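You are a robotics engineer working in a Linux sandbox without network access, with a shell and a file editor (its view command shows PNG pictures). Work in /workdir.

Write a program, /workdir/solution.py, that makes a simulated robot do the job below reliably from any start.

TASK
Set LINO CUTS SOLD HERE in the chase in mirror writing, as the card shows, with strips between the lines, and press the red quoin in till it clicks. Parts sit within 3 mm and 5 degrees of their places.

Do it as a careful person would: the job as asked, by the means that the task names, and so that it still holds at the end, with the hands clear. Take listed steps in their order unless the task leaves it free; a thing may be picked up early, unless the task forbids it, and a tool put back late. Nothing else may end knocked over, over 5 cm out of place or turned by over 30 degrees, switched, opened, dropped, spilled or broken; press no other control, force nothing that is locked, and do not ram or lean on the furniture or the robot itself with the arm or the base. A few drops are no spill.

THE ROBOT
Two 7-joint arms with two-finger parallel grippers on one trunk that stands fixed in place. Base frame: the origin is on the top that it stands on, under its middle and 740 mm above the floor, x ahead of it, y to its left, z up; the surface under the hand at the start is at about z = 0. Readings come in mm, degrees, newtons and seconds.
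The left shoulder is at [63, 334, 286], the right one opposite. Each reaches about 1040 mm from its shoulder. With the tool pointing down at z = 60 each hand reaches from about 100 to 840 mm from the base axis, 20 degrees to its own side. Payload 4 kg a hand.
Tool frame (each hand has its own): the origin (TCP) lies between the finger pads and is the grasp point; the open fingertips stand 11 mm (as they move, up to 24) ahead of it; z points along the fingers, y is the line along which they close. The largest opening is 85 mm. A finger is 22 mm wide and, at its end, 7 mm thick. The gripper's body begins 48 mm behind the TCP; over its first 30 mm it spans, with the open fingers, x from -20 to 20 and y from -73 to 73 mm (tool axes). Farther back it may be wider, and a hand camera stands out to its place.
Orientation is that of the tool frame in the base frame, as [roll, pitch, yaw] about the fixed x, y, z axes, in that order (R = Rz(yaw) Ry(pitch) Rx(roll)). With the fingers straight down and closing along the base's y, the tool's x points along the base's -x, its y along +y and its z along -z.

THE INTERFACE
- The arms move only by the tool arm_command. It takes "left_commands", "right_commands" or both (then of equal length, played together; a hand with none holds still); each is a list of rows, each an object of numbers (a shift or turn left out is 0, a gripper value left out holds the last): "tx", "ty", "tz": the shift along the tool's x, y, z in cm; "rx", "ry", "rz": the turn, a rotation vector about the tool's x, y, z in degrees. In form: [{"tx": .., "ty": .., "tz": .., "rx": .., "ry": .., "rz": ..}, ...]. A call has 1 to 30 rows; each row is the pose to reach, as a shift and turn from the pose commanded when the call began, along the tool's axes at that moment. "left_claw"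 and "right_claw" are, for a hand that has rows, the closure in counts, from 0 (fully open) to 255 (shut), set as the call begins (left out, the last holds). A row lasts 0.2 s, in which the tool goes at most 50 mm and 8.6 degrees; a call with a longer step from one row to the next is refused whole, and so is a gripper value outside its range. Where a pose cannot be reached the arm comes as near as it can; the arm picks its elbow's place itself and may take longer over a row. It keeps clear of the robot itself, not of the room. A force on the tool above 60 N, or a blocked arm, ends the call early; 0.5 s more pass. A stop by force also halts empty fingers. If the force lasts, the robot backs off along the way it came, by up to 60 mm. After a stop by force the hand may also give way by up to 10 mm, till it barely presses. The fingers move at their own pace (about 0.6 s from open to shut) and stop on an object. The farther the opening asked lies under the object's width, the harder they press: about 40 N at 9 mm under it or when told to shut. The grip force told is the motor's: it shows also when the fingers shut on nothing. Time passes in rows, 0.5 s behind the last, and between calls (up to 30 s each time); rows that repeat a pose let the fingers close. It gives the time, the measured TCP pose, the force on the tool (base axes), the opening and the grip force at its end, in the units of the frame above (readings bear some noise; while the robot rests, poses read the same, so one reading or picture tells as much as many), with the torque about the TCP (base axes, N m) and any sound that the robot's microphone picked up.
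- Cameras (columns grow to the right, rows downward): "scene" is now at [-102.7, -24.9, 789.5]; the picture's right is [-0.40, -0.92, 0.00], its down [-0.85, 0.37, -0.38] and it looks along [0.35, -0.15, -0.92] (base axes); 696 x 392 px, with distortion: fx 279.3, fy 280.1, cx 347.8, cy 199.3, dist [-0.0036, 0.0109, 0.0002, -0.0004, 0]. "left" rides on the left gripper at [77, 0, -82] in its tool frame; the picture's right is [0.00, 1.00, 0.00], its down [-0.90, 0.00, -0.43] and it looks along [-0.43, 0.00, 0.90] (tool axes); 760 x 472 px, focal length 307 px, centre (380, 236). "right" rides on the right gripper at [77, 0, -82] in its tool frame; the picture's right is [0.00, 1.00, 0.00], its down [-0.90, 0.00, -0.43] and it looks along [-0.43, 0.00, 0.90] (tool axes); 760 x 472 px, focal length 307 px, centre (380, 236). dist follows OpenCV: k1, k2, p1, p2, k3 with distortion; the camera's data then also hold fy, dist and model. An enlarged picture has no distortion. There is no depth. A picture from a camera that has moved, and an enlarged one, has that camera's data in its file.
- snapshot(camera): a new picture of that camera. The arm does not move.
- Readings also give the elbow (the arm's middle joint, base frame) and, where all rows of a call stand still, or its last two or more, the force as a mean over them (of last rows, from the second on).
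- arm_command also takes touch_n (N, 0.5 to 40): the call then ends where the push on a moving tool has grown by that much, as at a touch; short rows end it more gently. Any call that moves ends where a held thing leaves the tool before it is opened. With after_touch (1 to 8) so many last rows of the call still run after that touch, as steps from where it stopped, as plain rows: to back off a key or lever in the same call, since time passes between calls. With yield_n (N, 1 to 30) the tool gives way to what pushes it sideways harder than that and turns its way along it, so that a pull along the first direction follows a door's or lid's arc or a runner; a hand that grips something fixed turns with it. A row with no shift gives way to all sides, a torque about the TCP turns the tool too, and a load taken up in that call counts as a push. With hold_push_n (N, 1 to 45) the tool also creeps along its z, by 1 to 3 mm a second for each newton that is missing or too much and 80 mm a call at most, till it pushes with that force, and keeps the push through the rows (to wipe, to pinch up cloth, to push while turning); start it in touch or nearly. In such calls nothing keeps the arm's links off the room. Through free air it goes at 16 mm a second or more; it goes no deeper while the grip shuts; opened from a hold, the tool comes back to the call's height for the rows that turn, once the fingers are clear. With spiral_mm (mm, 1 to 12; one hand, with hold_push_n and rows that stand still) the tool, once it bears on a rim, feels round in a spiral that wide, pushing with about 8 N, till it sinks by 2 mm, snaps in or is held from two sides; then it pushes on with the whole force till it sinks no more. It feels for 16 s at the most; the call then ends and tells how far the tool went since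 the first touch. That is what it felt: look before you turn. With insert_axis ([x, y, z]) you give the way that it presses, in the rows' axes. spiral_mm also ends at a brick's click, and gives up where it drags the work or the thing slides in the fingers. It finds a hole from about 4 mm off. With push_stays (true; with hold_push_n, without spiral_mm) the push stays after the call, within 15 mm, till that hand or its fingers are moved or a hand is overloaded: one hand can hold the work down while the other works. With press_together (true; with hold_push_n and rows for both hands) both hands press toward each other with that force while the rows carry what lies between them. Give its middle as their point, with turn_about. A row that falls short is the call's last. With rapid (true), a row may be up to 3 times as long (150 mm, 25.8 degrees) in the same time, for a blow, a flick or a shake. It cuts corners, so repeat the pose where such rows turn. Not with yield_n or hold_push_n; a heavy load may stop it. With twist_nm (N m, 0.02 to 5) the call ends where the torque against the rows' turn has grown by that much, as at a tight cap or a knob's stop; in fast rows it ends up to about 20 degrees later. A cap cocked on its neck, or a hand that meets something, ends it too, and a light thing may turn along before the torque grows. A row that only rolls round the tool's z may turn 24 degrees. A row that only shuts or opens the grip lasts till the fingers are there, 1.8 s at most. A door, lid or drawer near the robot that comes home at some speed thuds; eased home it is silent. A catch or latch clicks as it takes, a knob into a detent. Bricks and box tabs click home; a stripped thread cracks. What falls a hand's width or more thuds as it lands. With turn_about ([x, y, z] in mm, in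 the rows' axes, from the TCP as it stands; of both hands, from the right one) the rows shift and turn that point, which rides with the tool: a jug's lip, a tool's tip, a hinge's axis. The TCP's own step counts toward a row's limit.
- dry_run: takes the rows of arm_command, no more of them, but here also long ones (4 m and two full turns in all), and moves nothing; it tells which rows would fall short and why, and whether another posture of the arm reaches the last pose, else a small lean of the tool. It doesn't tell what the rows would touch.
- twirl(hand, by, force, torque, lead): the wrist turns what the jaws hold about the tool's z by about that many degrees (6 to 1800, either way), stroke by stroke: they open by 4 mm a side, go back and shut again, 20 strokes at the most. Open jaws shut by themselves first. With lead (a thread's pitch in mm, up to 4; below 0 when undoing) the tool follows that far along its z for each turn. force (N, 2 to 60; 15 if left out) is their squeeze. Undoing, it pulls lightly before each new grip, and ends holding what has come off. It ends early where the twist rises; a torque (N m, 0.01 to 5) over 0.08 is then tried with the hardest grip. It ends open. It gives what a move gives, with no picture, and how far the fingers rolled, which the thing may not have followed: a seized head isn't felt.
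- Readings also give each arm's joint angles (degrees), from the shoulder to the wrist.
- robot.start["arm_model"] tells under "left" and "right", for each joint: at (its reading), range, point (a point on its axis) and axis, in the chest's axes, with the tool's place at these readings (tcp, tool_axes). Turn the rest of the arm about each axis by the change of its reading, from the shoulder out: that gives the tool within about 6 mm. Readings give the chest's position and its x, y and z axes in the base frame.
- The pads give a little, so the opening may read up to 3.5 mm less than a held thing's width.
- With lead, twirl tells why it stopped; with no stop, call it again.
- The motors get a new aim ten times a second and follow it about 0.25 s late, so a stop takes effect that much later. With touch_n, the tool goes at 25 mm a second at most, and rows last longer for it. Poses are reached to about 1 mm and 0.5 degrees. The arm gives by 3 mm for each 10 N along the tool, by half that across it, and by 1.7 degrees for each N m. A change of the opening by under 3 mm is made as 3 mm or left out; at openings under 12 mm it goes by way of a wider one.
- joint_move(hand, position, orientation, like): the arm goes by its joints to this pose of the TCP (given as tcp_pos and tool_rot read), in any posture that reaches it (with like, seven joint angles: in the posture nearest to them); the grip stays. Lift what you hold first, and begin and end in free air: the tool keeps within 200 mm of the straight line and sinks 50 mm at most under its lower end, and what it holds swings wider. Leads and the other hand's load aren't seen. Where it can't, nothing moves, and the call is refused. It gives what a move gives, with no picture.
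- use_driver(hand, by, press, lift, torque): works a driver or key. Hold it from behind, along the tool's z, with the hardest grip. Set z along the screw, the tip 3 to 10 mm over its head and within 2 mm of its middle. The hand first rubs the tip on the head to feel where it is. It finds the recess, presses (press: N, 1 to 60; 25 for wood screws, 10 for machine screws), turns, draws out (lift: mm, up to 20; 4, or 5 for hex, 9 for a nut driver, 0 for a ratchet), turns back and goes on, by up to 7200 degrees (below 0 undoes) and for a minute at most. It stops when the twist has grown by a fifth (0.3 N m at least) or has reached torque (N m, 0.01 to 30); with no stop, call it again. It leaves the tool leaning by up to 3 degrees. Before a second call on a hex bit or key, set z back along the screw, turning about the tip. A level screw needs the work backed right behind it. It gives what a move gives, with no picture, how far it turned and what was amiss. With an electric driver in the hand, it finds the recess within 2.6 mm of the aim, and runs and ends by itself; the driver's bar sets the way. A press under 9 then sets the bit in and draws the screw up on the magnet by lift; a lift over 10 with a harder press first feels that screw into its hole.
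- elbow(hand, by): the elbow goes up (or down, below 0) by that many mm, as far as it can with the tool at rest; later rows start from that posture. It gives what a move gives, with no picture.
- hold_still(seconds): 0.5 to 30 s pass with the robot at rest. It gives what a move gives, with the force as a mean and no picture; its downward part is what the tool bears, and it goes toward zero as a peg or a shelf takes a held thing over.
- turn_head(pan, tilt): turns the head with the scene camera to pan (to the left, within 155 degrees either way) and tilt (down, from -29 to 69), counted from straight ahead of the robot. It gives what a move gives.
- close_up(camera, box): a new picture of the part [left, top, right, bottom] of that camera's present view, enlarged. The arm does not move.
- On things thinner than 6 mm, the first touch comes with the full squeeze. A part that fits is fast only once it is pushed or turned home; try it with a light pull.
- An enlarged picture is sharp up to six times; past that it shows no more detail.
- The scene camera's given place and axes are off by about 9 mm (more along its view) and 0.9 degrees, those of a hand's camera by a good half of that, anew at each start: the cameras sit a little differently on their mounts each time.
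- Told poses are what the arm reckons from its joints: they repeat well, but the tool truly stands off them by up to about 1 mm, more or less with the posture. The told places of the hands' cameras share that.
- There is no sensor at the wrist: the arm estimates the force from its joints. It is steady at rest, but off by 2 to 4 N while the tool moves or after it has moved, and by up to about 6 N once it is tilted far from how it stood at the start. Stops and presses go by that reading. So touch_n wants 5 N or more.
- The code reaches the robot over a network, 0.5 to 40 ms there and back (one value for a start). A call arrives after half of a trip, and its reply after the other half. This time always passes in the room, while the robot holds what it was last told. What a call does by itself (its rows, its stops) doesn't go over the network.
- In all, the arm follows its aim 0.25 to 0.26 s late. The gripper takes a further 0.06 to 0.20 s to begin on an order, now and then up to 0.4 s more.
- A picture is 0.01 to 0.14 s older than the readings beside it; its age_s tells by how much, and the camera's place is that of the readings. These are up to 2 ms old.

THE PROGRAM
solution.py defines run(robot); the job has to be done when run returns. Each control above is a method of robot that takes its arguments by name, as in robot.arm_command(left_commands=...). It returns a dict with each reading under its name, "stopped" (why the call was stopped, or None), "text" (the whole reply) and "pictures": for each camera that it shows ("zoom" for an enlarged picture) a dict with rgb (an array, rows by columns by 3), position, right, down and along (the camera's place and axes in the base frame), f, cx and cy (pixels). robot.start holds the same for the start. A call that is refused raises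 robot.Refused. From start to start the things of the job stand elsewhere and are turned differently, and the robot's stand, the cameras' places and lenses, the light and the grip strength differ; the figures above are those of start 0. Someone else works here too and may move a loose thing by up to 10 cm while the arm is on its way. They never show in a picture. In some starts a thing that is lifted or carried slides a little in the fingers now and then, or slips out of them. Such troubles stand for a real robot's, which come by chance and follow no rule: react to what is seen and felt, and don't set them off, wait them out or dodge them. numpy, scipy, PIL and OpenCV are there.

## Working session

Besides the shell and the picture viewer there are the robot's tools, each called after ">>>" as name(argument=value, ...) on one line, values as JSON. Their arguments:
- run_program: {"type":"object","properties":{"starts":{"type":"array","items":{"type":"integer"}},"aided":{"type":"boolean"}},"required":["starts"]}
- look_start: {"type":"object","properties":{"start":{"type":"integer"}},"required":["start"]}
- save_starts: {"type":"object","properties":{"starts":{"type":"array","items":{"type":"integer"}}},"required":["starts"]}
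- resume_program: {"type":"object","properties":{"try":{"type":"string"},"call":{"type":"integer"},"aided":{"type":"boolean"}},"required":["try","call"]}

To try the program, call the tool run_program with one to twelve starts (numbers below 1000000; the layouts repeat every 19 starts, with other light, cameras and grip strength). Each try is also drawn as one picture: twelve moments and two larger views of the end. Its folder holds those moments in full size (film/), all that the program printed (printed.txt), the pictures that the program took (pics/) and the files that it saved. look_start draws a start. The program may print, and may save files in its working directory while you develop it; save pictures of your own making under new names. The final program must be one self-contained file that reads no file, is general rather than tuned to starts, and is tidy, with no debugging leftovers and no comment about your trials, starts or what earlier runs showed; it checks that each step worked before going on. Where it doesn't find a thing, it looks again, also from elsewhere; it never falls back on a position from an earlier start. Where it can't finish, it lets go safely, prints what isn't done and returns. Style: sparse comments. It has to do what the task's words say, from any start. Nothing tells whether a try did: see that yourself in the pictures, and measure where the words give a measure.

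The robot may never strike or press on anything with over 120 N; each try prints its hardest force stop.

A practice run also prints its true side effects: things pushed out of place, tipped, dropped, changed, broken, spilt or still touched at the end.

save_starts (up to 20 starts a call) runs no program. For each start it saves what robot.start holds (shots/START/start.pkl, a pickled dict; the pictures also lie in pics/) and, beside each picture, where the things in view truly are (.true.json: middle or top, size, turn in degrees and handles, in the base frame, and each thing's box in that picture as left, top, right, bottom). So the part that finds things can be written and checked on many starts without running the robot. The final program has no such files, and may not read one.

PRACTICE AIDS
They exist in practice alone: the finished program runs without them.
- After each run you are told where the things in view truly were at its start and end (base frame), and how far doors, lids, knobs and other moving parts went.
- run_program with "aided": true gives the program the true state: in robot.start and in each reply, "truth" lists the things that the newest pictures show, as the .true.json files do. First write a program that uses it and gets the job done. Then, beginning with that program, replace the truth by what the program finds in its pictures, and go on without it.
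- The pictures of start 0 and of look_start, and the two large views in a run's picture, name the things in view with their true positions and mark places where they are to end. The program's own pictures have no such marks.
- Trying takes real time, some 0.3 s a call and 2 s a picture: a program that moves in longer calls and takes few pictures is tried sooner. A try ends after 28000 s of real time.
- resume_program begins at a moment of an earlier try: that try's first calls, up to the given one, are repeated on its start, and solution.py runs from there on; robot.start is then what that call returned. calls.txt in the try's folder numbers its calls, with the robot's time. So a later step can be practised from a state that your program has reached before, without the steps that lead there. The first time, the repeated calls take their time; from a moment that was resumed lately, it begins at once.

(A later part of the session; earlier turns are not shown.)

```bash
cd /workdir; python3 dev/build.py debug; cat dev/src/a_model.py dev/src/c_room.py
```

```text
2178 lines
"""Sets LINO CUTS SOLD HERE in the chase, strips between the lines, and presses the quoin in.

Lengths are in mm and angles in degrees; poses are 4x4 matrices. A part's frame lies in the
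middle of its underside, with y toward the top of its letter. The chase's y points to its handle.
"""
import re
from collections import Counter
from contextlib import suppress
from functools import lru_cache
from itertools import groupby, product

import cv2
import numpy as np
from scipy.ndimage import gaussian_filter1d, maximum_filter
from scipy.optimize import least_squares
from scipy.spatial.transform import Rotation

LINES = ("LINO", "CUTS", "SOLD", "HERE")
WIDTH = dict(C=25, D=26, E=23, H=28, I=16, L=24, N=32, O=28, R=26, S=22, T=25, U=28)
BODY, FACE, STROKE = 20.0, 23.0, 4.4
SIZE = {letter: (width, 30, BODY) for letter, width in WIDTH.items()}
SIZE.update(strip=(100, 16, 12), quoin=(100, 22, 12))
KNOB, CHAMFER = (44, 12, 30), 2.0
SYMMETRIC = ("H", "I", "N", "O", "S", "strip", "quoin")
OUTER, INNER, RIM, BED = (64.4, 109.6), (50.7, 96.0), 18.0, 6.0
MARK, HANDLE = -74.2, (38.0, 142.0)
BOARDS, LEAN, PROP = dict(card=(200, 328), sheet=(416, 298)), 30.0, 86.0
SHELF_DEPTH, SHELF_HEIGHT = 150.0, 750.0
DOWN = np.diag([-1.0, 1.0, -1.0, 1.0])


class Trouble(Exception):
    """A step did not work, but may when it is tried again."""


class Blocked(Trouble):
    """An arm does not get to where it is sent."""


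class Lost(Exception):
    """The job cannot go on."""


# ---------------------------------------------------------------- geometry

def frame(x=0.0, y=0.0, z=0.0, yaw=0.0, pitch=0.0, roll=0.0):
    pose = np.eye(4)
    pose[:3, :3] = Rotation.from_euler("xyz", [roll, pitch, yaw], degrees=True).as_matrix()
    pose[:3, 3] = x, y, z
    return pose


def twist(vector):
    pose = frame(*vector[:3])
    pose[:3, :3] = Rotation.from_rotvec(vector[3:], degrees=True).as_matrix()
    return pose


def untwist(pose):
    return np.r_[pose[:3, 3], Rotation.from_matrix(pose[:3, :3]).as_rotvec(degrees=True)]


def relative(base, pose):
    return np.linalg.inv(base) @ pose


def apply(pose, points):
    return np.asarray(points, float) @ pose[:3, :3].T + pose[:3, 3]


def yaw_of(pose):
    return np.degrees(np.arctan2(pose[1, 0], pose[0, 0]))


def apart(a, b):
    return np.linalg.norm(a[:2, 3] - b[:2, 3])


def wrap(angle):
    return (angle + 180) % 360 - 180


def unit(vectors):
    return vectors / np.maximum(np.linalg.norm(vectors, axis=-1, keepdims=True), 1e-9)


def ramp(value, low, high):
    return np.clip((value - low) / (high - low), 0, 1)


def box(pose, low, high, margin):
    return np.linalg.inv(pose), low, high, margin


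def box_distance(points, low, high):
    outside = np.maximum(np.asarray(low) - points, points - np.asarray(high))
    return np.linalg.norm(np.maximum(outside, 0), axis=-1) + np.minimum(outside.max(-1), 0)


def corners(size):
    return np.array(list(product((-0.5, 0.5), (-0.5, 0.5), (0, 1)))) * size


def slant(pose):
    """How far the pose's z axis is from upright."""
    return np.degrees(np.arccos(np.clip(pose[2, 2], -1, 1)))


def fingertip(gap):
    """How far the fingertips stand ahead of the TCP at this opening."""
    return np.sqrt(57.15 ** 2 - (gap / 2 - 4.9) ** 2) - 32.4


# ---------------------------------------------------------------- shapes of the parts

def arc(x, y, rx, ry, start, end):
    angles = np.radians(np.linspace(start, end, 13))
    return list(zip(x + rx * np.cos(angles), y + ry * np.sin(angles)))


def strokes(letter):
    """Middle lines of a letter as it is seen on its block, that is mirrored."""
    a, h, top = WIDTH[letter] / 2 - 4.7, 10.3, 12.5
    side = a + STROKE / 2
    stem, left = [(a, -top), (a, top)], [(-a, -top), (-a, top)]
    hook = [(-6.75, 6.7)] + arc(0, 5.15, a, 5.15, 135, -90)
    bow = [(-8.4, 5.6)] + arc(0, 2.5, a, a, 130, 0)
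    return {
        "C": [bow + [(x, -y) for x, y in bow[::-1]]],
        "D": [stem, [(a, h)] + arc(0, 2, a, a, 90, 180) + arc(0, -2, a, a, 180, 270) + [(a, -h)]],
        "E": [stem, [(a, h), (-side, h)], [(a, 0), (-6.3, 0)], [(a, -h), (-side, -h)]],
        "H": [stem, left, [(-a, 0), (a, 0)]],
        "I": [[(0, -top), (0, top)]],
        "L": [stem, [(a, -h), (-side, -h)]],
        "N": [stem, left, [(-a, -10.5), (a, 10.5)]],
        "O": [arc(0, 1, a, a, 0, 180) + arc(0, -1, a, a, 180, 360) + [(a, 1)]],
        "R": [stem, [(a, h)] + arc(-2.3, 4.7, 5.6, 5.6, 90, 270) + [(a, -0.9)], [(0, -0.9), (-8.8, -11.3)]],
        "S": [hook + [(-x, -y) for x, y in hook[-2::-1]]],
        "T": [[(-side, h), (side, h)], [(0, h), (0, -top)]],
        "U": [[(-a, top)] + arc(0, -1, a, a, 180, 360) + [(a, top)]],
    }[letter]


@lru_cache(None)
def glyph(letter):
    """The letter as a picture of 0.1 mm a pixel; rows run along y and the middle is at 200."""
    picture = np.zeros((401, 401), np.uint8)
    y, x = (np.mgrid[:401, :401] - 200) / 10
    for line in strokes(letter):
        line = np.array(line)
        for start, end in zip(line, line[1:]):
            u, v = unit(end - start)
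            along = (x - start[0]) * u + (y - start[1]) * v
            across = (x - start[0]) * v - (y - start[1]) * u
            picture[(along >= 0) & (along <= np.linalg.norm(end - start)) & (abs(across) <= STROKE / 2)] = 1
        for joint in line[1:-1]:
            picture[np.hypot(x - joint[0], y - joint[1]) <= STROKE / 2] = 1
    return picture.astype(np.float32)


def colour_of(kind):
    return "wood" if kind in WIDTH else kind


def kinds_of(colour):
    return tuple(kind for kind in SIZE if colour_of(kind) == colour)


def height_of(kind):
    return FACE if kind in WIDTH else KNOB[2] if kind == "quoin" else SIZE[kind][2]


def stance(kind, pitch=0, roll=0):
    """The pose of a part that is turned so and lies on the origin."""
    turn = frame(pitch=pitch, roll=roll)
    points = apply(turn, corners((*SIZE[kind][:2], height_of(kind))))
    return frame(*-points.mean(0)[:2], -points[:, 2].min()) @ turn


def stances(kind):
    """All the ways in which a part can lie."""
    turns = [(0, 0), (0, 90)] + [(90, 0)] * (kind in WIDTH) + [(0, 180)] * (kind != "strip")
    turns += [(0, -90), (-90, 0)] * (kind not in SYMMETRIC)
    return [stance(kind, *turn) for turn in turns]


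class Part:
    def __init__(self, kind, pose, sure=True):
        self.kind, self.pose, self.sure = kind, pose, sure

    def middle(self):
        return apply(self.pose, (0, 0, SIZE[self.kind][2] / 2))

    def turns_needed(self):
        return round(slant(self.pose) / 90)

    def stands_on_table(self):
        return not self.turns_needed() and self.pose[2, 3] < 1

    def solids(self):
        return [SIZE[self.kind], KNOB] if self.kind == "quoin" else [(*SIZE[self.kind][:2], height_of(self.kind))]

    def boxes(self, margin):
        return [box(self.pose, *corners(size)[[0, -1]], margin) for size in self.solids()]

    def outline(self):
        return apply(self.pose, corners(SIZE[self.kind]))

    def distance(self, point):
        return min(box_distance(apply(inverse, point), low, high) for inverse, low, high, _ in self.boxes(0))


def sample(picture, pixels):
    maps = np.asarray(pixels, np.float32).reshape(-1, pixels.shape[-2], 2)
    values = cv2.remap(picture, maps, None, cv2.INTER_LINEAR, borderMode=cv2.BORDER_REPLICATE)
    return values.reshape(pixels.shape[:-1] + picture.shape[2:])


# Mixes of red, green and blue that rise across an edge, going outward, and the power that the colours are raised to:
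# a blurred edge between bright and dark is steepest at its true place only in linear light.
INTO_WOOD, OFF_WOOD, OFF_RED = (1, -0.2, -0.8, 1.8), (-1, 0.8, 0.2, 1.8), (-1, 1.2, 0, 1.5)
INTO_GREEN, LIGHTER, DARKER = (-0.5, 1, -0.5, 1), (0.33, 0.33, 0.33, 1), (-0.33, -0.33, -0.33, 1)


def edge(points, normals, near, far, mix):
    """Rows of x, y, the normal, the edge's height on a side facing the camera or away, and the mix."""
    return np.c_[points, normals, np.tile([near, far, *mix], (len(points), 1))]


def rectangle(half_x, half_y, step):
    points, normals = [], []
    for sign in (-1, 1):
        for x in np.linspace(1.5 - half_x, half_x - 1.5, max(8, int(2 * half_x / step))):
            points.append((x, sign * half_y)), normals.append((0, sign))
        for y in np.linspace(1.5 - half_y, half_y - 1.5, max(8, int(2 * half_y / step))):
            points.append((sign * half_x, y)), normals.append((sign, 0))
    return np.array(points), np.array(normals, float)


@lru_cache(None)
def letter_edges(letter):
    soft = cv2.GaussianBlur(glyph(letter), (0, 0), 3)
    contours = cv2.findContours((soft > 0.5).astype(np.uint8), cv2.RETR_LIST, cv2.CHAIN_APPROX_NONE)[0]
    pixels = np.vstack([contour[::8, 0] for contour in contours])
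    column, row = pixels.T
    slope = np.stack([part[row, column] for part in np.gradient(soft)[::-1]], axis=1)
    steep = np.linalg.norm(slope, axis=1)
    points = (pixels - unit(slope) * ((soft[row, column] - 0.5) / steep)[:, None] - 200) / 10
    return edge(points, -unit(slope), BODY, FACE, INTO_WOOD)[steep > 0.93 * np.median(steep)]


@lru_cache(None)
def part_edges(kind):
    x, y, z = SIZE[kind]
    if kind in WIDTH:
        return np.vstack([letter_edges(kind), edge(*rectangle(x / 2, y / 2, 1.5), 0, z, OFF_WOOD)])
    points, normals = rectangle(x / 2, y / 2, 1.5)
    keep, ends = (abs(points[:, 0]) > 30) | (kind == "strip"), normals[:, 0] != 0
    return np.vstack([edge(points[keep], normals[keep], CHAMFER * (kind == "quoin"), z, OFF_RED),
                      edge(points[ends], normals[ends], z, np.nan, DARKER)])


def chase_edges(filled_to=INNER[1]):
    """The top edges of the rim; its foot is lost in shadow."""
    points, normals = rectangle(*OUTER, 2.5)
    free = (normals[:, 1] < 1) | (abs(points[:, 0]) > 40)
    points, normals = points[free], normals[free]
    outer = [edge(points, normals, RIM, np.nan, DARKER), edge(points, normals, np.nan, RIM, INTO_GREEN)]
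    points, normals = rectangle(*INNER, 2.5)
    free = (points[:, 1] < filled_to - 25) | (filled_to >= INNER[1])
    return np.vstack(outer + [edge(points[free], normals[free], np.nan, RIM, LIGHTER)])


def on_board(across, up):
    """The points of a grid on a leaning board, in the frame of the middle of its foot."""
    across, up = np.reshape(np.meshgrid(across, up), (2, -1))
    return np.c_[across, up * np.sin(np.radians(LEAN)), 3 + up * np.cos(np.radians(LEAN))]


def board_corners(name, pose):
    width, height = BOARDS[name]
    return apply(pose, on_board((-width / 2, width / 2), (0, height)))


def board_boxes(boards, margin):
    """The boards with what they lean on: a narrow prop for the card, a full stand for the sheet."""
    boxes = []
    for name, pose in boards.items():
        width, height = BOARDS[name]
        for half, depth in ((width / 2, 130),) if name == "sheet" else ((width / 2, 12), (PROP / 2, 130)):
            boxes.append(box(pose @ frame(roll=-LEAN), (-half, -1.5, 0), (half, depth, height + 5), margin))
    return boxes


def board_marks(name):
    """What a board should show: a colour, 1 for its presence or -1 for its absence, and where."""
    half, sides = BOARDS[name][0] / 2, np.array([[-1], [1]])
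    across, up, bar = np.linspace(9 - half, half - 9, 12), np.linspace(10, 170, 6), np.linspace(-58, 58, 6)
    marks = [("paper", 1, on_board(across, (3, 8))), ("table", 1, on_board(across, (-4, -10)) * (1, 2, 0)),
             ("paper", 1, on_board(sides * (half - 3, half - 8), up)),
             ("paper", -1, on_board(sides * (half + 3, half + 9), up / 2))]
    if name == "sheet":
        pictures = [on_board(x + bar[::2] / 6, y + bar[1::2] / 3) for x, y in ((-153, 218), (-26, 50), (126, 46))]
        return marks + [("paper", 1, on_board((-95, 48, 172), up[:3]))] + [("paper", -1, points) for points in pictures]
    return marks + [("quoin", 1, on_board(bar, (37, 53))), ("strip", 1, on_board(bar, (108, 165, 223))),
                    ("paper", -1, on_board(sides * 72, up + 10))]


# ---------------------------------------------------------------- reach and room

SHOULDER = dict(left=np.array([60, 330, 285.8]), right=np.array([60, -330, 285.8]))
UPPER, FORE, WRIST = 420.8, 314.4, 309.5
LIMITS, LAST_LIMIT = 8, 6
# The room that is left to the wall and the boards, before and after the cameras are calibrated.
FIRST_DOUBT, DOUBT = 35.0, 14.0
CAMERA, GAZE = np.array([77.0, 0, -82]), np.array([-0.31, 0, 0.95])


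def state_of(pose):
    """Place, yaw and lean of a tool pose: the numbers in which ways are planned."""
    lean = unit(np.cross([0, 0, -1], pose[:3, 2])) * np.degrees(np.arccos(np.clip(-pose[2, 2], -1, 1)))
    return np.r_[pose[:3, 3], yaw_of(twist(np.r_[0, 0, 0, -lean]) @ pose @ DOWN), lean[:2]]


def poses_of(states):
    poses = np.tile(np.eye(4), (len(states), 1, 1))
    lean = Rotation.from_rotvec(states[:, [4, 5, 3]] * [1, 1, 0], degrees=True)
    poses[:, :3, :3] = (lean * Rotation.from_rotvec(states[:, 3:4] * [0, 0, 1], degrees=True)).as_matrix()
    poses[:, :3, 3] = states[:, :3]
    return poses @ DOWN


def between(start, end, step, turn=7.5):
    """Tool poses from one state to another, gentle at both ends."""
    change = end - start
    count = max(np.linalg.norm(change[:3]) / step, (abs(change[3]) + np.linalg.norm(change[4:])) / turn)
    ticks = np.arange(int(np.ceil(count + 1)))
    shares = np.cumsum(np.minimum(1, np.minimum(ticks + 1, ticks[::-1] + 1) / 2))
    return poses_of(start + change * (shares / shares[-1])[:, None])


def posture(side, poses):
    """With the elbow up: the elbow's places, the arm's bearings, the last joint, and how far each limit is."""
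    reach = poses[:, :3, 3] - WRIST * poses[:, :3, 2] - SHOULDER[side]
    length = np.linalg.norm(reach, axis=1)
    bearing = np.arctan2(reach[:, 1], reach[:, 0])
    lift = np.arccos(reach[:, 2] / length) - np.arccos(
        np.clip((UPPER ** 2 + length ** 2 - FORE ** 2) / (2 * UPPER * length), -1, 1))
    bend = np.arccos(np.clip((length ** 2 - UPPER ** 2 - FORE ** 2) / (2 * UPPER * FORE), -1, 1))
    elbow = SHOULDER[side] + UPPER * Rotation.from_euler("ZY", np.c_[bearing, lift]).apply([0, 0, 1])
    forearm = Rotation.from_euler("ZY", np.c_[bearing, lift + bend]).as_matrix()
    wrist = forearm.transpose(0, 2, 1) @ poses[:, :3, :3] * [-1, -1, 1]
    roll, pitch = np.degrees([np.arctan2(wrist[:, 1, 2], wrist[:, 0, 2]), np.arccos(wrist[:, 2, 2].clip(-1, 1))])
    last, bearing = np.degrees([np.arctan2(wrist[:, 2, 1], -wrist[:, 2, 0]), bearing])
    angles = np.c_[pitch - 10, 110 - pitch, 110 - abs(roll), 165 - abs(last), 150 - abs(bearing)]
    return elbow, bearing, last, np.c_[length - 251, 727 - length, np.hypot(*reach.T[:2]) - 200, 3 * angles]


def hand_shape(gap):
    """The hand as balls in the tool's frame: rows of x, y, z and radius."""
    half, tip = gap / 2, fingertip(gap)
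    finger = [(x, half + y, tip - z, 0) for x in (-11, 0, 11) for y, z in ((0, 0), (7, 0), (14, 13), (14, 25))]
    one_side = np.array(finger + [(0, half + 12, tip - 42, 17), (0, 30 + half / 2, -48, 24), (85, 42, -95, 24)])
    middle = [(85, 0, -95, 24), (50, 0, -125, 35), (0, 0, -68, 32)] + [(0, 0, -z, 47) for z in range(115, 320, 48)]
    return np.vstack([one_side, one_side * [1, -1, 1, 1], middle])


def arm_shape(side, poses, elbows, hand):
    """Middles and radii of the balls that make up the arm at each pose."""
    wrists = poses[:, :3, 3] - WRIST * poses[:, :3, 2]
    links = [elbows + share * (wrists - elbows) for share in (0, 0.25, 0.5, 0.75)]
    links += [elbows + share * (SHOULDER[side] - elbows) for share in (0.2, 0.4, 0.6)]
    middles = hand[:, :3] @ poses[:, :3, :3].transpose(0, 2, 1) + poses[:, None, :3, 3]
    return np.concatenate([middles, np.stack(links, axis=1)], axis=1), np.r_[hand[:, 3], [58] * len(links)]


class Room:
    """What is known of the things on and around the table."""

    def __init__(self):
        self.chase = self.wall = self.outline = None
        self.boards, self.loose, self.done, self.doubt, self.locked = {}, [], [], FIRST_DOUBT, False

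    def listen(self, reply):
        """A snap tells that the quoin has gone home, a pop that it has come loose again."""
        for sound in re.findall("snap|click|pop", str(reply.get("heard"))):
            self.locked = sound != "pop"

    def set_parts(self):
        return [Part(slot.kind, self.chase @ slot.pose) for slot in self.done]

    def parts(self):
        return self.loose + self.set_parts()

    def strays(self):
        return [part for part in self.loose if on_chase(self.chase, [part.middle(), *part.outline()], -3).any()]

    def lies_level(self, part):
        """Whether a part stands upright, on the table or wholly on the chase's bed."""
        outline = apply(np.linalg.inv(self.chase), part.outline())[:, :2]
        in_chase = part.pose[2, 3] < BED + 1 and (abs(outline) < np.add(INNER, 1.5)).all()
        return part.stands_on_table() or in_chase and slant(part.pose) < 1

    def on_table(self, point, margin):
        return cv2.pointPolygonTest(self.outline, (float(point[0]), float(point[1])), True) > margin

    def off_wall(self, point):
        return -relative(self.wall, frame(*point))[1, 3]

    def floors(self, point):
        """Heights on which a part may lie at this point."""
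        return (0, BED, RIM) if on_chase(self.chase, point, 25) else (0,)

    def filled_to(self):
        return min([slot.y - SIZE[slot.kind][1] / 2 for slot in self.done], default=INNER[1])

    def slides(self, outline, beside, length):
        """(room at the end, shift) for each way in which a thing with this outline can slide freely on the table."""
        obstacles = self.boxes(beside)
        for yaw in range(0, 360, 15):
            shift = apply(frame(yaw=yaw), (length, 0, 0))
            track = outline + np.linspace(0, shift, 7)[:, None]
            gaps = np.min([box_distance(apply(inverse, track), *bounds) for inverse, *bounds, _ in obstacles], (0, 2))
            if gaps.min() > min(gaps[0], 8) - 1 and self.on_table(outline.mean(0) + shift, 30):
                yield gaps[-1], shift

    def ways_out(self, part):
        """Shifts that are free to a part, those toward open room and the chase first."""
        found = [(apart(frame(*shift) @ part.pose, self.chase) / 2 - min(gap, 60), shift)
                 for gap, shift in self.slides(part.outline(), part, 60)]
        return [shift for _, shift in sorted(found, key=lambda way: way[0])]

    def chase_shifts(self):
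        """Shifts that are free to the chase, the short ones first."""
        points = np.vstack([rectangle(*OUTER, 8)[0], np.maximum(rectangle(*HANDLE, 8)[0], (-np.inf, 0))])
        outline = apply(self.chase, np.c_[points, [BED] * len(points)])
        return [shift for length in (45, 70, 95) for _, shift in self.slides(outline, self.chase, length)]

    def screens(self):
        return board_boxes(self.boards, 2) + [solid for part in self.set_parts() for solid in part.boxes(1.5)]

    def shunned(self):
        """The air over the chase and over the set type, where nothing should fall."""
        shapes = [(self.chase, np.multiply(size, 2)) for size in (OUTER, HANDLE)]
        shapes += [(part.pose, SIZE[part.kind]) for part in self.set_parts()]
        return [box(pose, *corners((*size[:2], 2000))[[0, -1]], 25) for pose, size in shapes]

    def fixtures(self, doubt):
        """The robot's stand, the wall and the boards as obstacles, with this much room around them."""
        margin = np.clip(doubt + 1, 2, 15)
        found = [box(frame(), (-120, -40, 0), (50, 40, 900), margin)]
        found += [box(frame(*place[:2]), (-42, -42, 0), (42, 42, 330), margin + 3) for place in SHOULDER.values()]
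        # Higher up the wall gets more room, as the elbow's way is not known closely; then comes the shelf.
        found += [box(self.wall, (-3000, -depth, height), (3000, 1000, 3000), 12)
                  for depth, height in ((doubt, -1000), (65, 480), (SHELF_DEPTH, SHELF_HEIGHT))]
        if "card" not in self.boards:
            # As long as the card has not been seen, all the place beside the sheet is kept for it.
            leaning = self.boards["sheet"] @ frame(roll=-LEAN)
            found += [box(leaning, (200, -50, 0), (520, 130, BOARDS["card"][1]), doubt)]
        return found + board_boxes(self.boards, doubt)

    def boxes(self, beside=None):
        """All obstacles, leaving out the part or the chase that the hand is to work at."""
        found = self.fixtures(self.doubt)
        if beside is self.chase:
            parts = [part for part in self.loose if part not in self.strays()]
        else:
            parts = [part for part in self.parts() if part is not beside]
            found += [box(self.chase, (-OUTER[0], -OUTER[1], 0), (*OUTER, BED), 1.5),
                      box(self.chase, (-HANDLE[0], OUTER[1], 0), (*HANDLE, RIM), 2.5)]
            for pose in (self.chase, self.chase @ frame(yaw=180)):
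                found += [box(pose, (INNER[0], -OUTER[1], 0), (*OUTER, RIM), 2),
                          box(pose, (-OUTER[0], INNER[1], 0), (*OUTER, RIM), 2)]
        return found + [solid for part in parts for solid in part.boxes(2.5)]


def clearances(side, poses, hand, obstacles):
    """For each pose, how far it keeps from each limit of the arm and each obstacle; below 0 is too near."""
    poses = np.asarray(poses)
    elbows, _, _, limits = posture(side, poses)
    middles, radii = arm_shape(side, poses, elbows, hand)
    gaps = [(box_distance(apply(inverse, middles), low, high) - radii).min(1) - margin
            for inverse, low, high, margin in obstacles]
    return np.c_[limits, np.array(gaps).T, (middles[..., 2] - 1.2 * radii).min(1) - 1]
```

```bash
cd /workdir; cat dev/src/d_arm.py dev/src/e_plan.py
```

```text
# ---------------------------------------------------------------- arms

class Camera:
    def __init__(self, robot, name, room, arm=None):
        self.robot, self.name, self.room, self.arm = robot, name, room, arm
        self.fix, self.gains, self.wide, self.mount = np.zeros(6), np.ones(3, np.float32), None, None

    def view(self, reply, name):
        self.room.listen(reply)
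        picture = reply["pictures"][name]
        if not self.arm:
            return View(picture, self.fix, self.gains, self.room)
        view = View(dict(picture, position=apply(self.arm.tool, CAMERA)), self.fix, self.gains, self.room)
        view.hide_fingers(self.arm.tool, self.arm.gap)
        return view

    def carrier(self):
        return self.arm.tool if self.arm else frame()

    def look(self):
        reply = self.robot.snapshot(camera=self.name)
        gains = white_balance(reply["pictures"][self.name]["rgb"])
        self.gains = self.gains if gains is None else gains
        self.wide = self.view(reply, self.name)
        self.mount = relative(self.carrier(), self.wide.told)
        return self.wide

    def enlarge(self, point, zoom):
        """A close-up of what lies around a point."""
        size = np.array(self.wide.rgb.shape[1::-1])
        half = size / np.clip(zoom, 1, 6) / 2
        middle = np.clip(self.wide.project(point, self.carrier() @ self.mount @ twist(self.fix)), half, size - half)
        bounds = [int(round(value)) for value in np.r_[middle - half, middle + half]]
        return self.view(self.robot.close_up(camera=self.name, box=bounds), "zoom")


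class Arm:
    def __init__(self, robot, side, room):
        self.robot, self.side, self.room = robot, side, room
        self.camera = Camera(robot, side, room, self)
        self.other = self.held = self.seen = None
        self.parked, self.calibrated, self.width, self.asked, self.trail = False, False, 0.0, 0.0, []
        self.read(robot.start)
        self.aim, self.at_rest = self.tool, self.bulk()

    def read(self, reply):
        def reading(name):
            return np.array(reply[f"{self.side}_{name}"], float)

        self.room.listen(reply)
        self.tool = frame(*reading("tcp_pos"), *reading("tool_rot")[::-1])
        self.gap, self.force, self.elbow = float(reading("finger_gap")), reading("contact_force"), reading("elbow")
        self.joints = reading("joint angles")
        self.flipped = self.joints[5] < 0
        self.last_joint = wrap(self.joints[6] + 180 * self.flipped) * (1 if self.side == "left" else -1)

    def rows(self, poses):
        steps = np.array([untwist(relative(self.aim, pose)) for pose in poses]) / [10, 10, 10, 1, 1, 1]
        return [dict(zip(("tx", "ty", "tz", "rx", "ry", "rz"), step)) for step in steps.tolist()]

    def check_hold(self):
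        """Fingers that have closed further are empty, or have caught the part again so that it hangs lower."""
        empty = self.gap < self.asked + 3
        if self.held and (empty or self.gap < self.width - 4):
            kind, self.aim, self.width = self.held.kind, self.tool, self.gap
            self.held = None if empty else Part(kind, frame(z=12) @ self.held.pose)
            raise Trouble(f"the {kind} slipped {'out of' if empty else 'in'} the fingers")

    def follow(self, poses, opening=None, **options):
        """Moves through the poses, a row each; why it was stopped, if it was."""
        if opening is not None:
            counts = np.interp(opening, (0, 11.2, 22, 32, 52, 85.2), (255, 220, 190, 160, 100, 0))
            options[f"{self.side}_claw"], self.asked = int(round(counts)), opening
        self.parked = False
        for batch in np.array_split(np.array(poses), (len(poses) + 20) // 21):
            reply = self.robot.arm_command(**{f"{self.side}_commands": self.rows(batch)}, **options)
            self.read(reply)
            self.check_hold()
            lag = untwist(relative(batch[-1], self.tool))
            pushing, short = "hold_push_n" in options, np.linalg.norm(lag[:3]) > 6 or np.linalg.norm(lag[3:]) > 3
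            if reply["stopped"] or pushing or short:
                self.aim = self.tool
                return reply["stopped"] or not pushing and "fell short"
            # The commanded pose is never told, so it is tracked and drawn toward the readings in free air.
            self.aim = batch[-1] @ twist(lag * (0 if "touch_n" in options else 0.25))
        return None

    def glide(self, poses, opening=None):
        """Like follow, through free air; close to a fixture the hand goes slowly and stops at a touch."""
        tight = self.squeeze([self.aim, *poses], self.shape(opening)).max() > 4
        return self.follow(poses, opening, touch_n=12) if tight else self.follow(poses, opening)

    def line(self, goals, step, start=None):
        """Poses along straight lines through the goals."""
        poses, state = [], state_of(self.aim if start is None else start)
        for goal in goals:
            end = state_of(goal)
            end[3] = state[3] + wrap(end[3] - state[3])
            poses, state = poses + list(between(state, end, step, min(7.5, step))), end
        return poses

    def grip(self, opening):
        self.follow([self.aim] * 3, opening)
        self.width = self.gap

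    def tips_at(self, point):
        """The pose, turned as now, that has the lowest corner of the shut fingertips at the point's height."""
        shift = point - apply(self.aim, (0, 0, fingertip(0))) + (0, 0, 11 * abs(self.aim[2, 0]))
        return frame(*shift) @ self.aim

    def let_go(self, wider):
        self.held = None
        self.grip(self.gap + wider)

    def lowest(self):
        """The height of the lowest corner of the fingers and what they hold."""
        shape = self.shape()
        return apply(self.aim, shape[shape[:, 3] == 0, :3])[:, 2].min()

    def rise(self, height=55.0):
        if self.lowest() < height - 1:
            self.glide(self.line([frame(z=height - self.lowest()) @ self.aim], 12))

    def lay_down(self):
        """Lowers what the hand holds straight down until it touches, and lets go."""
        if self.held:
            self.follow(self.line([frame(z=-self.lowest()) @ self.aim], 4), touch_n=6)
            self.let_go(12)

    def see_held(self):
        """Measures how the part sits in the fingers: once it is gripped, and then how far it has slid down."""
        held, edges = self.held, part_edges(self.held.kind)
        view = self.camera.enlarge(apply(self.tool @ held.pose, (0, 0, 8)), 3.5 if held.kind in WIDTH else 1.6)
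        if self.seen is None:
            pose, share = fit_part(view, held.kind, self.tool @ held.pose, (3, 2, 1, 0.6), GRIPPED)
        else:
            fits = [view.fit(edges, frame(z=-slide) @ view.pose @ self.seen, (0.7, 0.6), (0.05, 0.2, 1, 0, 0.3, 0.3))
                    for slide in range(8)]
            pose, share = fits[np.argmax([share - 0.01 * slide for slide, (_, share) in enumerate(fits)])]
        if share < 0.45:
            raise Trouble(f"the {held.kind} does not sit well in the fingers")
        self.seen, held.pose = relative(view.pose, pose), relative(self.tool, pose)

    def shape(self, opening=None):
        hand, held = hand_shape(self.gap if opening is None else opening), self.held
        if held:
            points = np.vstack([corners(SIZE[held.kind]) * (share, 1, 1) for share in (1, 0.35)])
            hand = np.vstack([hand, np.c_[apply(held.pose, points), np.zeros(len(points))]])
        return hand

    def bulk(self):
        """The arm as it stands, as obstacles for the other one."""
        middles, radii = arm_shape(self.side, self.tool[None], self.elbow[None], self.shape())
        return [box(frame(*middle), 0, 0, radius + 25) for middle, radius in zip(middles[0], radii) if radius > 0]

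    def obstacles(self, beside=None):
        return self.room.boxes(beside) + self.other.at_rest

    def room_at(self, poses, hand=None, beside=None):
        """For each pose, the least distance from the arm's limits and the least from any obstacle."""
        gaps = clearances(self.side, poses, self.shape() if hand is None else hand, self.obstacles(beside))
        return gaps[:, :LIMITS].min(1), gaps[:, LIMITS:].min(1)

    def squeeze(self, poses, hand):
        """For each pose, how much of the usual room to the fixtures it gives up, where that is allowed at all."""
        if self.room.doubt >= DOUBT:
            return np.zeros(len(poses))
        return np.maximum(-clearances(self.side, poses, hand, self.room.fixtures(DOUBT))[:, LIMITS:-1].min(1), 0)

    def detours(self, start, end):
        """Stops to try on a way: round the shoulder, round the chase, back the way the hand came, and at random."""
        hub = SHOULDER[self.side][:2] @ (1, 1j)
        ends = np.array([start[:2], end[:2]]) @ (1, 1j) - hub
        middle = hub + abs(ends).mean() * np.exp(1j * np.angle(ends).mean())
        yield np.r_[middle.real, middle.imag, (start + end)[2:] / 2]
        if self.held:
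            around = product((-105, 0, 105), (self.room.filled_to() - 50, -150, 180), [0])
            places = apply(self.room.chase, list(around))[:, :2]
            legs = np.linalg.norm(places[:, None] - [start[:2], end[:2]], axis=2)
            for index in np.argsort(legs.sum(1)):
                yield np.r_[places[index], (start + legs[index, 0] / legs[index].sum() * (end - start))[2:]]
        yield from (start + shift for shift in self.trail)
        random = np.random.default_rng(0)
        for spread in np.linspace(0.2, 2, 500):
            offset = spread * random.normal(size=6) * [90, 90, 60 * spread, 35, 10, 10]
            offset[2] = abs(offset[2])
            yield start + random.uniform(-0.2, 1.2, 3).clip(0, 1)[[0, 0, 0, 1, 2, 2]] * (end - start) + offset

    def route(self, goal, opening, shunned=()):
        """The states at the corners of a free way to the goal that carries nothing over what is shunned; or None."""
        ends, start, end = np.array([self.aim, goal]), state_of(self.aim), state_of(goal)
        _, bearings, lasts, _ = posture(self.side, ends)
        wound = self.last_joint + wrap(lasts[0] - self.last_joint)
        turn = bearings[1] - bearings[0] - lasts[1] + wound
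        end[3] = start[3] + turn + wrap(end[3] - start[3] - turn)
        hand, obstacles = self.shape(max(self.gap, opening or 0)), self.obstacles()

        def gaps(poses):
            aside = [box_distance(apply(inverse, poses[:, :3, 3]), low, high) - margin
                     for inverse, low, high, margin in shunned]
            return np.column_stack([clearances(self.side, poses, hand, obstacles), *aside])

        allowed, tight = np.minimum(gaps(ends).min(0), 0) - 1, self.squeeze(ends, hand)
        if abs(wound) > 180:
            # The last joint has to unwind through the range that it otherwise keeps out of.
            allowed[LAST_LIMIT] = -np.inf

        def roomy(poses):
            """Room that is given up at an end has to come back on the way from it."""
            away = np.linalg.norm(poses[:, None, :3, 3] - ends[:, :3, 3], axis=2)
            return (self.squeeze(poses, hand) <= np.maximum(tight - away / 5, 0).max(1) + 1).all()

        def free(a, b):
            return (gaps(between(a, b, 22)) >= allowed).all() and roomy(between(a, b, 6 if tight.any() else 22))

        def extend(ways, stop):
            nearest = sorted(ways[1:], key=lambda way: np.linalg.norm(way[-1] - stop))[:2]
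            return next((way + [stop] for way in ways[:1] + nearest if free(way[-1], stop)), None)

        def tightened(way):
            """Draws the stops of a high way down and in, so that what is carried cannot fall far."""
            for _, index, axes in product(range(4), range(1, len(way) - 1), (1, np.eye(6)[2])):
                before, stop, after = way[index - 1:index + 2]
                if stop[2] > max(start[2], end[2]) + 15:
                    nearer = (stop + share * axes * ((before + after) / 2 - stop) for share in (0.7, 0.4, 0.15))
                    way[index] = next((new for new in nearer if free(before, new) and free(new, after)), stop)
            return way

        if free(start, end):
            return [start, end]
        trees = [[start]], [[end]]
        for stop in self.detours(start, end):
            if free(stop, stop):
                ways = [extend(tree, stop) for tree in trees]
                if all(ways):
                    way = ways[0] + ways[1][-2::-1]
                    return tightened(way) if self.held else way
                for tree, way in zip(trees, ways):
                    tree += [way] if way else []
        return None

    def travel(self, goal, opening=None):
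        stops = self.held and self.route(goal, opening, self.room.shunned()) or self.route(goal, opening)
        if stops is None:
            raise Blocked(f"the {self.side} hand finds no free way")
        self.trail = [stop - stops[-1] for stop in stops[-2::-1]]
        poses = np.vstack([between(a, b, 35) for a, b in zip(stops, stops[1:])] + [[goal]])
        # The elbow wanders as the hand moves, so it is put back up: more often near the wall or with a leaning hand.
        rows = int(np.interp(self.room.off_wall(SHOULDER[self.side]), (150, 350, 550), (3, 6, 20)))
        rows = min(rows, 5) if poses[:, 2, 2].max() > -0.9 or self.squeeze(poses, self.shape(opening)).any() else rows
        for batch in np.array_split(poses, (len(poses) + rows - 1) // rows):
            self.raise_elbow(30 + 2 * rows)
            stopped = self.glide(batch, opening)
            if stopped:
                raise Blocked(f"the {self.side} hand was stopped on its way: {stopped}")
        self.raise_elbow(30 + 2 * rows)

    def raise_elbow(self, leeway):
        if np.linalg.norm(posture(self.side, self.tool[None])[0][0] - self.elbow) > leeway:
            self.read(self.robot.elbow(hand=self.side, by=300))
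        swing, lift, spin, bend, roll, pitch, last = self.joints
        # An upright upper arm may have spun about itself, or the wrist flipped over; either would run into a stop.
        spun = abs(spin) > 80 and abs(lift) < 30
        if spun and self.tool[2, 3] > 130 or self.flipped and self.tool[2, 3] > 300:
            angles = Rotation.from_matrix(self.aim[:3, :3]).as_euler("xyz", degrees=True)
            roll, last = wrap(np.add((roll, last), 180 * self.flipped))
            like = [swing - spin, lift * np.cos(np.radians(spin)), 0, bend, roll, abs(pitch), last]
            with suppress(self.robot.Refused):
                self.read(self.robot.joint_move(hand=self.side, position=self.aim[:3, 3].tolist(),
                                                orientation=angles.tolist(), like=[float(angle) for angle in like]))

    def get_clear(self):
        """Shifts the hand, without turning it, the shortest way to where the whole arm has room."""
        shifts = np.array(sorted(product(range(-180, 181, 30), repeat=3), key=np.linalg.norm))
        ways = state_of(self.aim) + np.c_[shifts, 0 * shifts][:, None] * np.linspace(0, 1, 5)[:, None]
        gaps = clearances(self.side, poses_of(ways.reshape(-1, 6)), self.shape(), self.obstacles())
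        lack = np.minimum(gaps.reshape(len(shifts), 5, -1), 0)
        steady = (np.diff(lack, axis=1) > -0.5).all((1, 2))
        best = np.where(steady, lack[:, -1].sum(1), -np.inf).argmax()
        stopped = best and self.follow(between(ways[best, 0], ways[best, -1], 20))
        if stopped:
            raise Blocked(f"the {self.side} arm is hemmed in")

    def travel_to_best(self, goals, costs, opening=None):
        """Goes to the cheapest of the goals that it can get to; whether there was one."""
        reach, room = self.room_at(goals, self.shape(opening))
        costs = np.asarray(costs) + 30 * ramp(-reach, -40, 0) + 30 * ramp(-room, -20, 0)
        for index in [index for index in np.argsort(costs) if min(reach[index], room[index]) > 0][:5]:
            try:
                self.travel(goals[index], opening)
                return True
            except Blocked:
                self.rise()
        return False

    def face(self, point, distance, yaw=None, slope=8):
        """Brings the hand's camera to look down at a point, about `slope` off the vertical."""
        goals, costs = [], []
        yaw = state_of(self.aim)[3] if yaw is None else yaw
        for turn, pitch, more in product(range(-180, 180, 15), (15, 0, -15, -30, 30), (0, 60, 140)):
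            pose = frame(yaw=yaw + turn, pitch=pitch) @ DOWN
            pose[:3, 3] = point - apply(pose, CAMERA + GAZE * (distance + more))
            if pose[2, 3] > 80:
                goals.append(pose)
                costs.append(0.6 * abs(turn) + abs(18 - pitch - slope) + more / 3)
        return self.travel_to_best(goals, costs, 85)

    def park(self):
        """Raises the hand and swings it out of the way of the other arm and of the scene camera."""
        if self.parked:
            return
        self.rise()
        outward = 1 if self.side == "left" else -1
        goals, costs = [], []
        perches = ((400, 380, 0), (290, 400, 0), (290, 470, 0), (750, 470, -40), (880, 470, -60))
        for bearing, turn, (radius, height, pitch) in product(range(75, -40, -5), (0, -90, 90, 180), perches):
            swing = frame(*SHOULDER[self.side][:2], height, outward * bearing)
            goals.append(swing @ frame(x=radius, pitch=pitch) @ frame(yaw=180 + turn) @ DOWN)
            spin = abs(wrap(state_of(goals[-1])[3] - state_of(self.aim)[3]))
            costs.append(-3 * bearing + (height + abs(radius - 400) / 2 + spin) / 10)
        if not self.travel_to_best(goals, costs):
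            raise Blocked(f"the {self.side} arm cannot get out of the way")
        self.parked, self.at_rest = True, self.bulk()


# ---------------------------------------------------------------- what goes where, and how it is held

HOVER, PRESS, MOST_LEAN, NO_WAY = 42.0, 0.7, 62.0, 1000


class Slot:
    """A part's place in the chase, with all before it pushed up to the head and the right side."""

    def __init__(self, kind, x, y, ends_line=False):
        self.kind, self.x, self.y, self.ends_line = kind, x, y, ends_line
        self.pose, self.setback = frame(x, y, BED), 19.0 if kind == "strip" else 0.0

    def way_in(self):
        """Poses of the part in the chase: it comes down with room to spare and slides up to its neighbours."""
        x, y = self.x, self.y - self.setback
        if self.kind in WIDTH and not self.ends_line:
            return [frame(x - 3, y - 3, 30), frame(x - 3, y - 3, BED + 1), frame(x + PRESS, y + PRESS, BED + 1),
                    frame(x, y, BED)]
        if self.kind in WIDTH:
            level = RIM + 2.5
            return [frame(x - 3, y - 2.5, 30), frame(x - 3, y - 2.5, level), frame(x + PRESS, y - 2.5, level),
                    frame(x + PRESS / 2, y - 2.5, BED + 1), frame(x + PRESS / 2, y + PRESS, BED + 1), frame(x, y, BED)]
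        if self.kind == "quoin":
            level = RIM + 2.5
            return [frame(x, y - 3, 32), frame(x, y - 3, level), frame(x, y + 1 + PRESS, level), frame(x, y, level),
                    frame(x, y, BED + 4)]
        return [frame(x - 2.5, y, 32), frame(x - 2.5, y, RIM + 4), frame(x - 2.5, y, RIM, pitch=4.5),
                frame(x + PRESS / 2, y, RIM, pitch=4.5), frame(x + PRESS / 2, y, RIM - 5), frame(x, y, BED)]


def layout():
    slots, y = [], INNER[1]
    for line in LINES:
        if slots:
            slots.append(Slot("strip", INNER[0] - 50, y - 8))
            y -= 16
        x = INNER[0]
        for index, letter in enumerate(line, 1):
            slots.append(Slot(letter, x - WIDTH[letter] / 2, y - 15, index == len(line)))
            x -= WIDTH[letter]
        y -= 30
    return slots + [Slot("quoin", 0, (y - INNER[1]) / 2)]


class Grip:
    """A way to hold a part: the tool's pose in the part's frame, the width held and the opening before."""

    def __init__(self, part, tips, width, spare, cost):
        self.part, self.width, self.opening, self.cost = part, width, width + 2 * spare, cost
        self.pose = tips @ DOWN @ frame(z=-fingertip(width))

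    def tools(self, pose):
        return [frame(z=height) @ pose @ self.pose for height in (0, HOVER / 2, HOVER)]


def setting_grips(part, lean):
    """Grips that keep the fingers above the rim and off the letter beside."""
    kind, grips = part.kind, []
    flips = (0, 180) if kind in SYMMETRIC else (0,)
    for flip, yaw, pitch, spare in product(flips, (0, 180), {lean, -lean}, (12, 8, 5)):
        slope = np.sin(np.radians(pitch))
        if kind in WIDTH:
            x, z, width = min(0, WIDTH[kind] / 2 - 13.5 - 8 * max(slope, 0)), RIM - BED + 1 + 11 * abs(slope), 30
        else:
            x, z, width = (0, 4 + 5 * abs(slope), 16) if kind == "strip" else (0, KNOB[2] - 7, KNOB[1])
        tips = frame(yaw=flip) @ frame(x, 0, z, pitch=pitch) @ frame(yaw=yaw)
        grips.append((flip, Grip(part, tips, width, spare, 12 - spare)))
    return grips


def fetching_grips(part):
    """Any grip that will do to shift an upright part, leaning if need be."""
    kind, grips = part.kind, []
    length, depth, height = KNOB if kind == "quoin" else SIZE[kind]
    sides = [(0, depth), (180, depth)] + [(90, length), (270, length)] * (kind in WIDTH)
    skews = (0, -14, 14) if kind in WIDTH else (0,)
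    shifts = (0, -25, 25) if kind == "strip" else (0,) if part.stands_on_table() else (0, -7, 7)
    pitches, rolls = range(-60, 61, 10), (0, -10, 10)
    for (yaw, width), skew, x, pitch, roll, spare in product(sides, skews, shifts, pitches, rolls, (12, 7)):
        low = 11 * abs(np.sin(np.radians(pitch))) + (width / 2 + spare + 7) * abs(np.sin(np.radians(roll)))
        z = max(height - (11 if part.stands_on_table() else 6), low + 2)
        cost = abs(pitch) + 3 * abs(roll) + 2 * abs(skew) + abs(x) / 2 + 2 * (12 - spare)
        if z < height - 4:
            grips.append(Grip(part, frame(x, 0, z, yaw + skew, pitch, roll), width, spare, cost))
    return grips


def turning_grips(part, keen):
    """Grips on a tipped part, from above or leaning far enough to turn it over; if keen, awkward ones too."""
    kind, grips = part.kind, []
    length, _, height = part.solids()[-1]
    middle = frame(z=height / 2)
    body = frame(z=9) if kind == "quoin" else middle
    axes = [(body, SIZE[kind][1]), (middle @ frame(yaw=90), length), (middle @ frame(roll=90), height)]
    if keen and kind not in WIDTH:
        axes += [(frame(x, 0, SIZE[kind][2] / 2, roll=90), SIZE[kind][2]) for x in (-38, 38)]
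    backs, rolls = dict(quoin=(0,), strip=(3,)).get(kind, (0, 4)), (0, -12, 12) if keen else (0,)
    for (axis, width), pitch, roll, flip, back in product(axes, range(-180, 180, 15), rolls, (0, 180), backs):
        tips = axis @ frame(pitch=pitch, roll=roll) @ frame(z=back, yaw=flip)
        if kind == "quoin" and width == length:
            if abs(pitch) > 90:
                continue
            tips = frame(z=11 * abs(tips[2, 0])) @ tips
        placed = part.pose @ tips
        if width < 60 and abs(placed[2, 1]) < 0.5 and slant(placed) < MOST_LEAN:
            cost = slant(placed) / 2 + 40 * placed[2, 0] + 3 * back + 3 * abs(roll)
            grips += [Grip(part, tips, width, spare, cost + 2 * (12 - spare)) for spare in (12, 7)]
    return grips


def dragging_tools(part):
    """Poses of the tool, upright ones first, that have the lowest edge of the shut fingertips on top of a part."""
    top = frame(*part.middle()[:2], max(apply(part.pose, corners(size))[:, 2].max() for size in part.solids()))
    edges = ((0, 11), (90, 7), (180, 11), (270, 7))
    return np.array([top @ frame(yaw=bearing, pitch=lean) @ frame(-half * (lean > 0), 0, fingertip(0), yaw) @ DOWN
                     for lean, bearing, (yaw, half) in product((0, 15, 30, 45), range(0, 360, 15), edges)])


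def rim_tools(filled_to):
    """Poses of the tool in the chase's frame, astride the handle or a stretch of the rim that is still free."""
    x, y = np.add(OUTER, INNER) / 2
    places = [(0, HANDLE[1] - 3, 0), (0, -y, 0)]
    places += [(side * x, along, 90) for side in (-1, 1) for along in (-70, 0, 70) if along < filled_to - 20]
    return np.array([frame(x, y, BED + 2 + fingertip(0), yaw + flip) @ DOWN
                     for (x, y, yaw), flip in product(places, (0, 180))])


def landings(grip):
    """The stances in which this grip can lay its part down, no more tipped than it is now."""
    part, options = grip.part, stances(grip.part.kind)
    for kind, turns, lift, roll in (("strip", 1, 7, 40), ("quoin", 2, -2, 130)):
        # Too long to be held by its ends, it is tilted until it rolls over when let go.
        if part.kind == kind and part.turns_needed() == turns:
            options.append(frame(z=lift) @ stance(kind, roll=roll))
    return [Part(part.kind, option) for option in options
            if slant(option @ grip.pose @ DOWN) < MOST_LEAN and slant(option) < slant(part.pose) + 45]


def settled(kind, pose):
    """The part once it has been let go at this pose and has rolled onto its nearest side."""
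    if slant(pose) < 45:
        return Part(kind, frame(*pose[:2, 3], 0, yaw_of(pose)))
    return Part(kind, pose @ frame(roll=90 * round(slant(pose) / 90) - slant(pose)), sure=False)


def strain(arm, grips, poses, beside, opening=None):
    """How hard it is to be at these parts' poses with these grips; infinite where the arm cannot."""
    result = np.zeros(len(grips))
    openings = np.array([grip.opening if opening is None else grip.width + opening for grip in grips])
    for value in np.unique(openings):
        chosen = np.flatnonzero(openings == value)
        tools = np.array([grips[index].tools(poses[index]) for index in chosen])
        gaps = arm.room_at(tools.reshape(-1, 4, 4), hand_shape(value), beside)
        reach, room = np.reshape(gaps, (2, len(chosen), -1)).min(2)
        costs = 25 * ramp(-reach, -60, 0) + 10 * ramp(-room, -3, 0)
        result[chosen] = np.where(np.minimum(reach, room) > 0, costs, np.inf)
    return result
```

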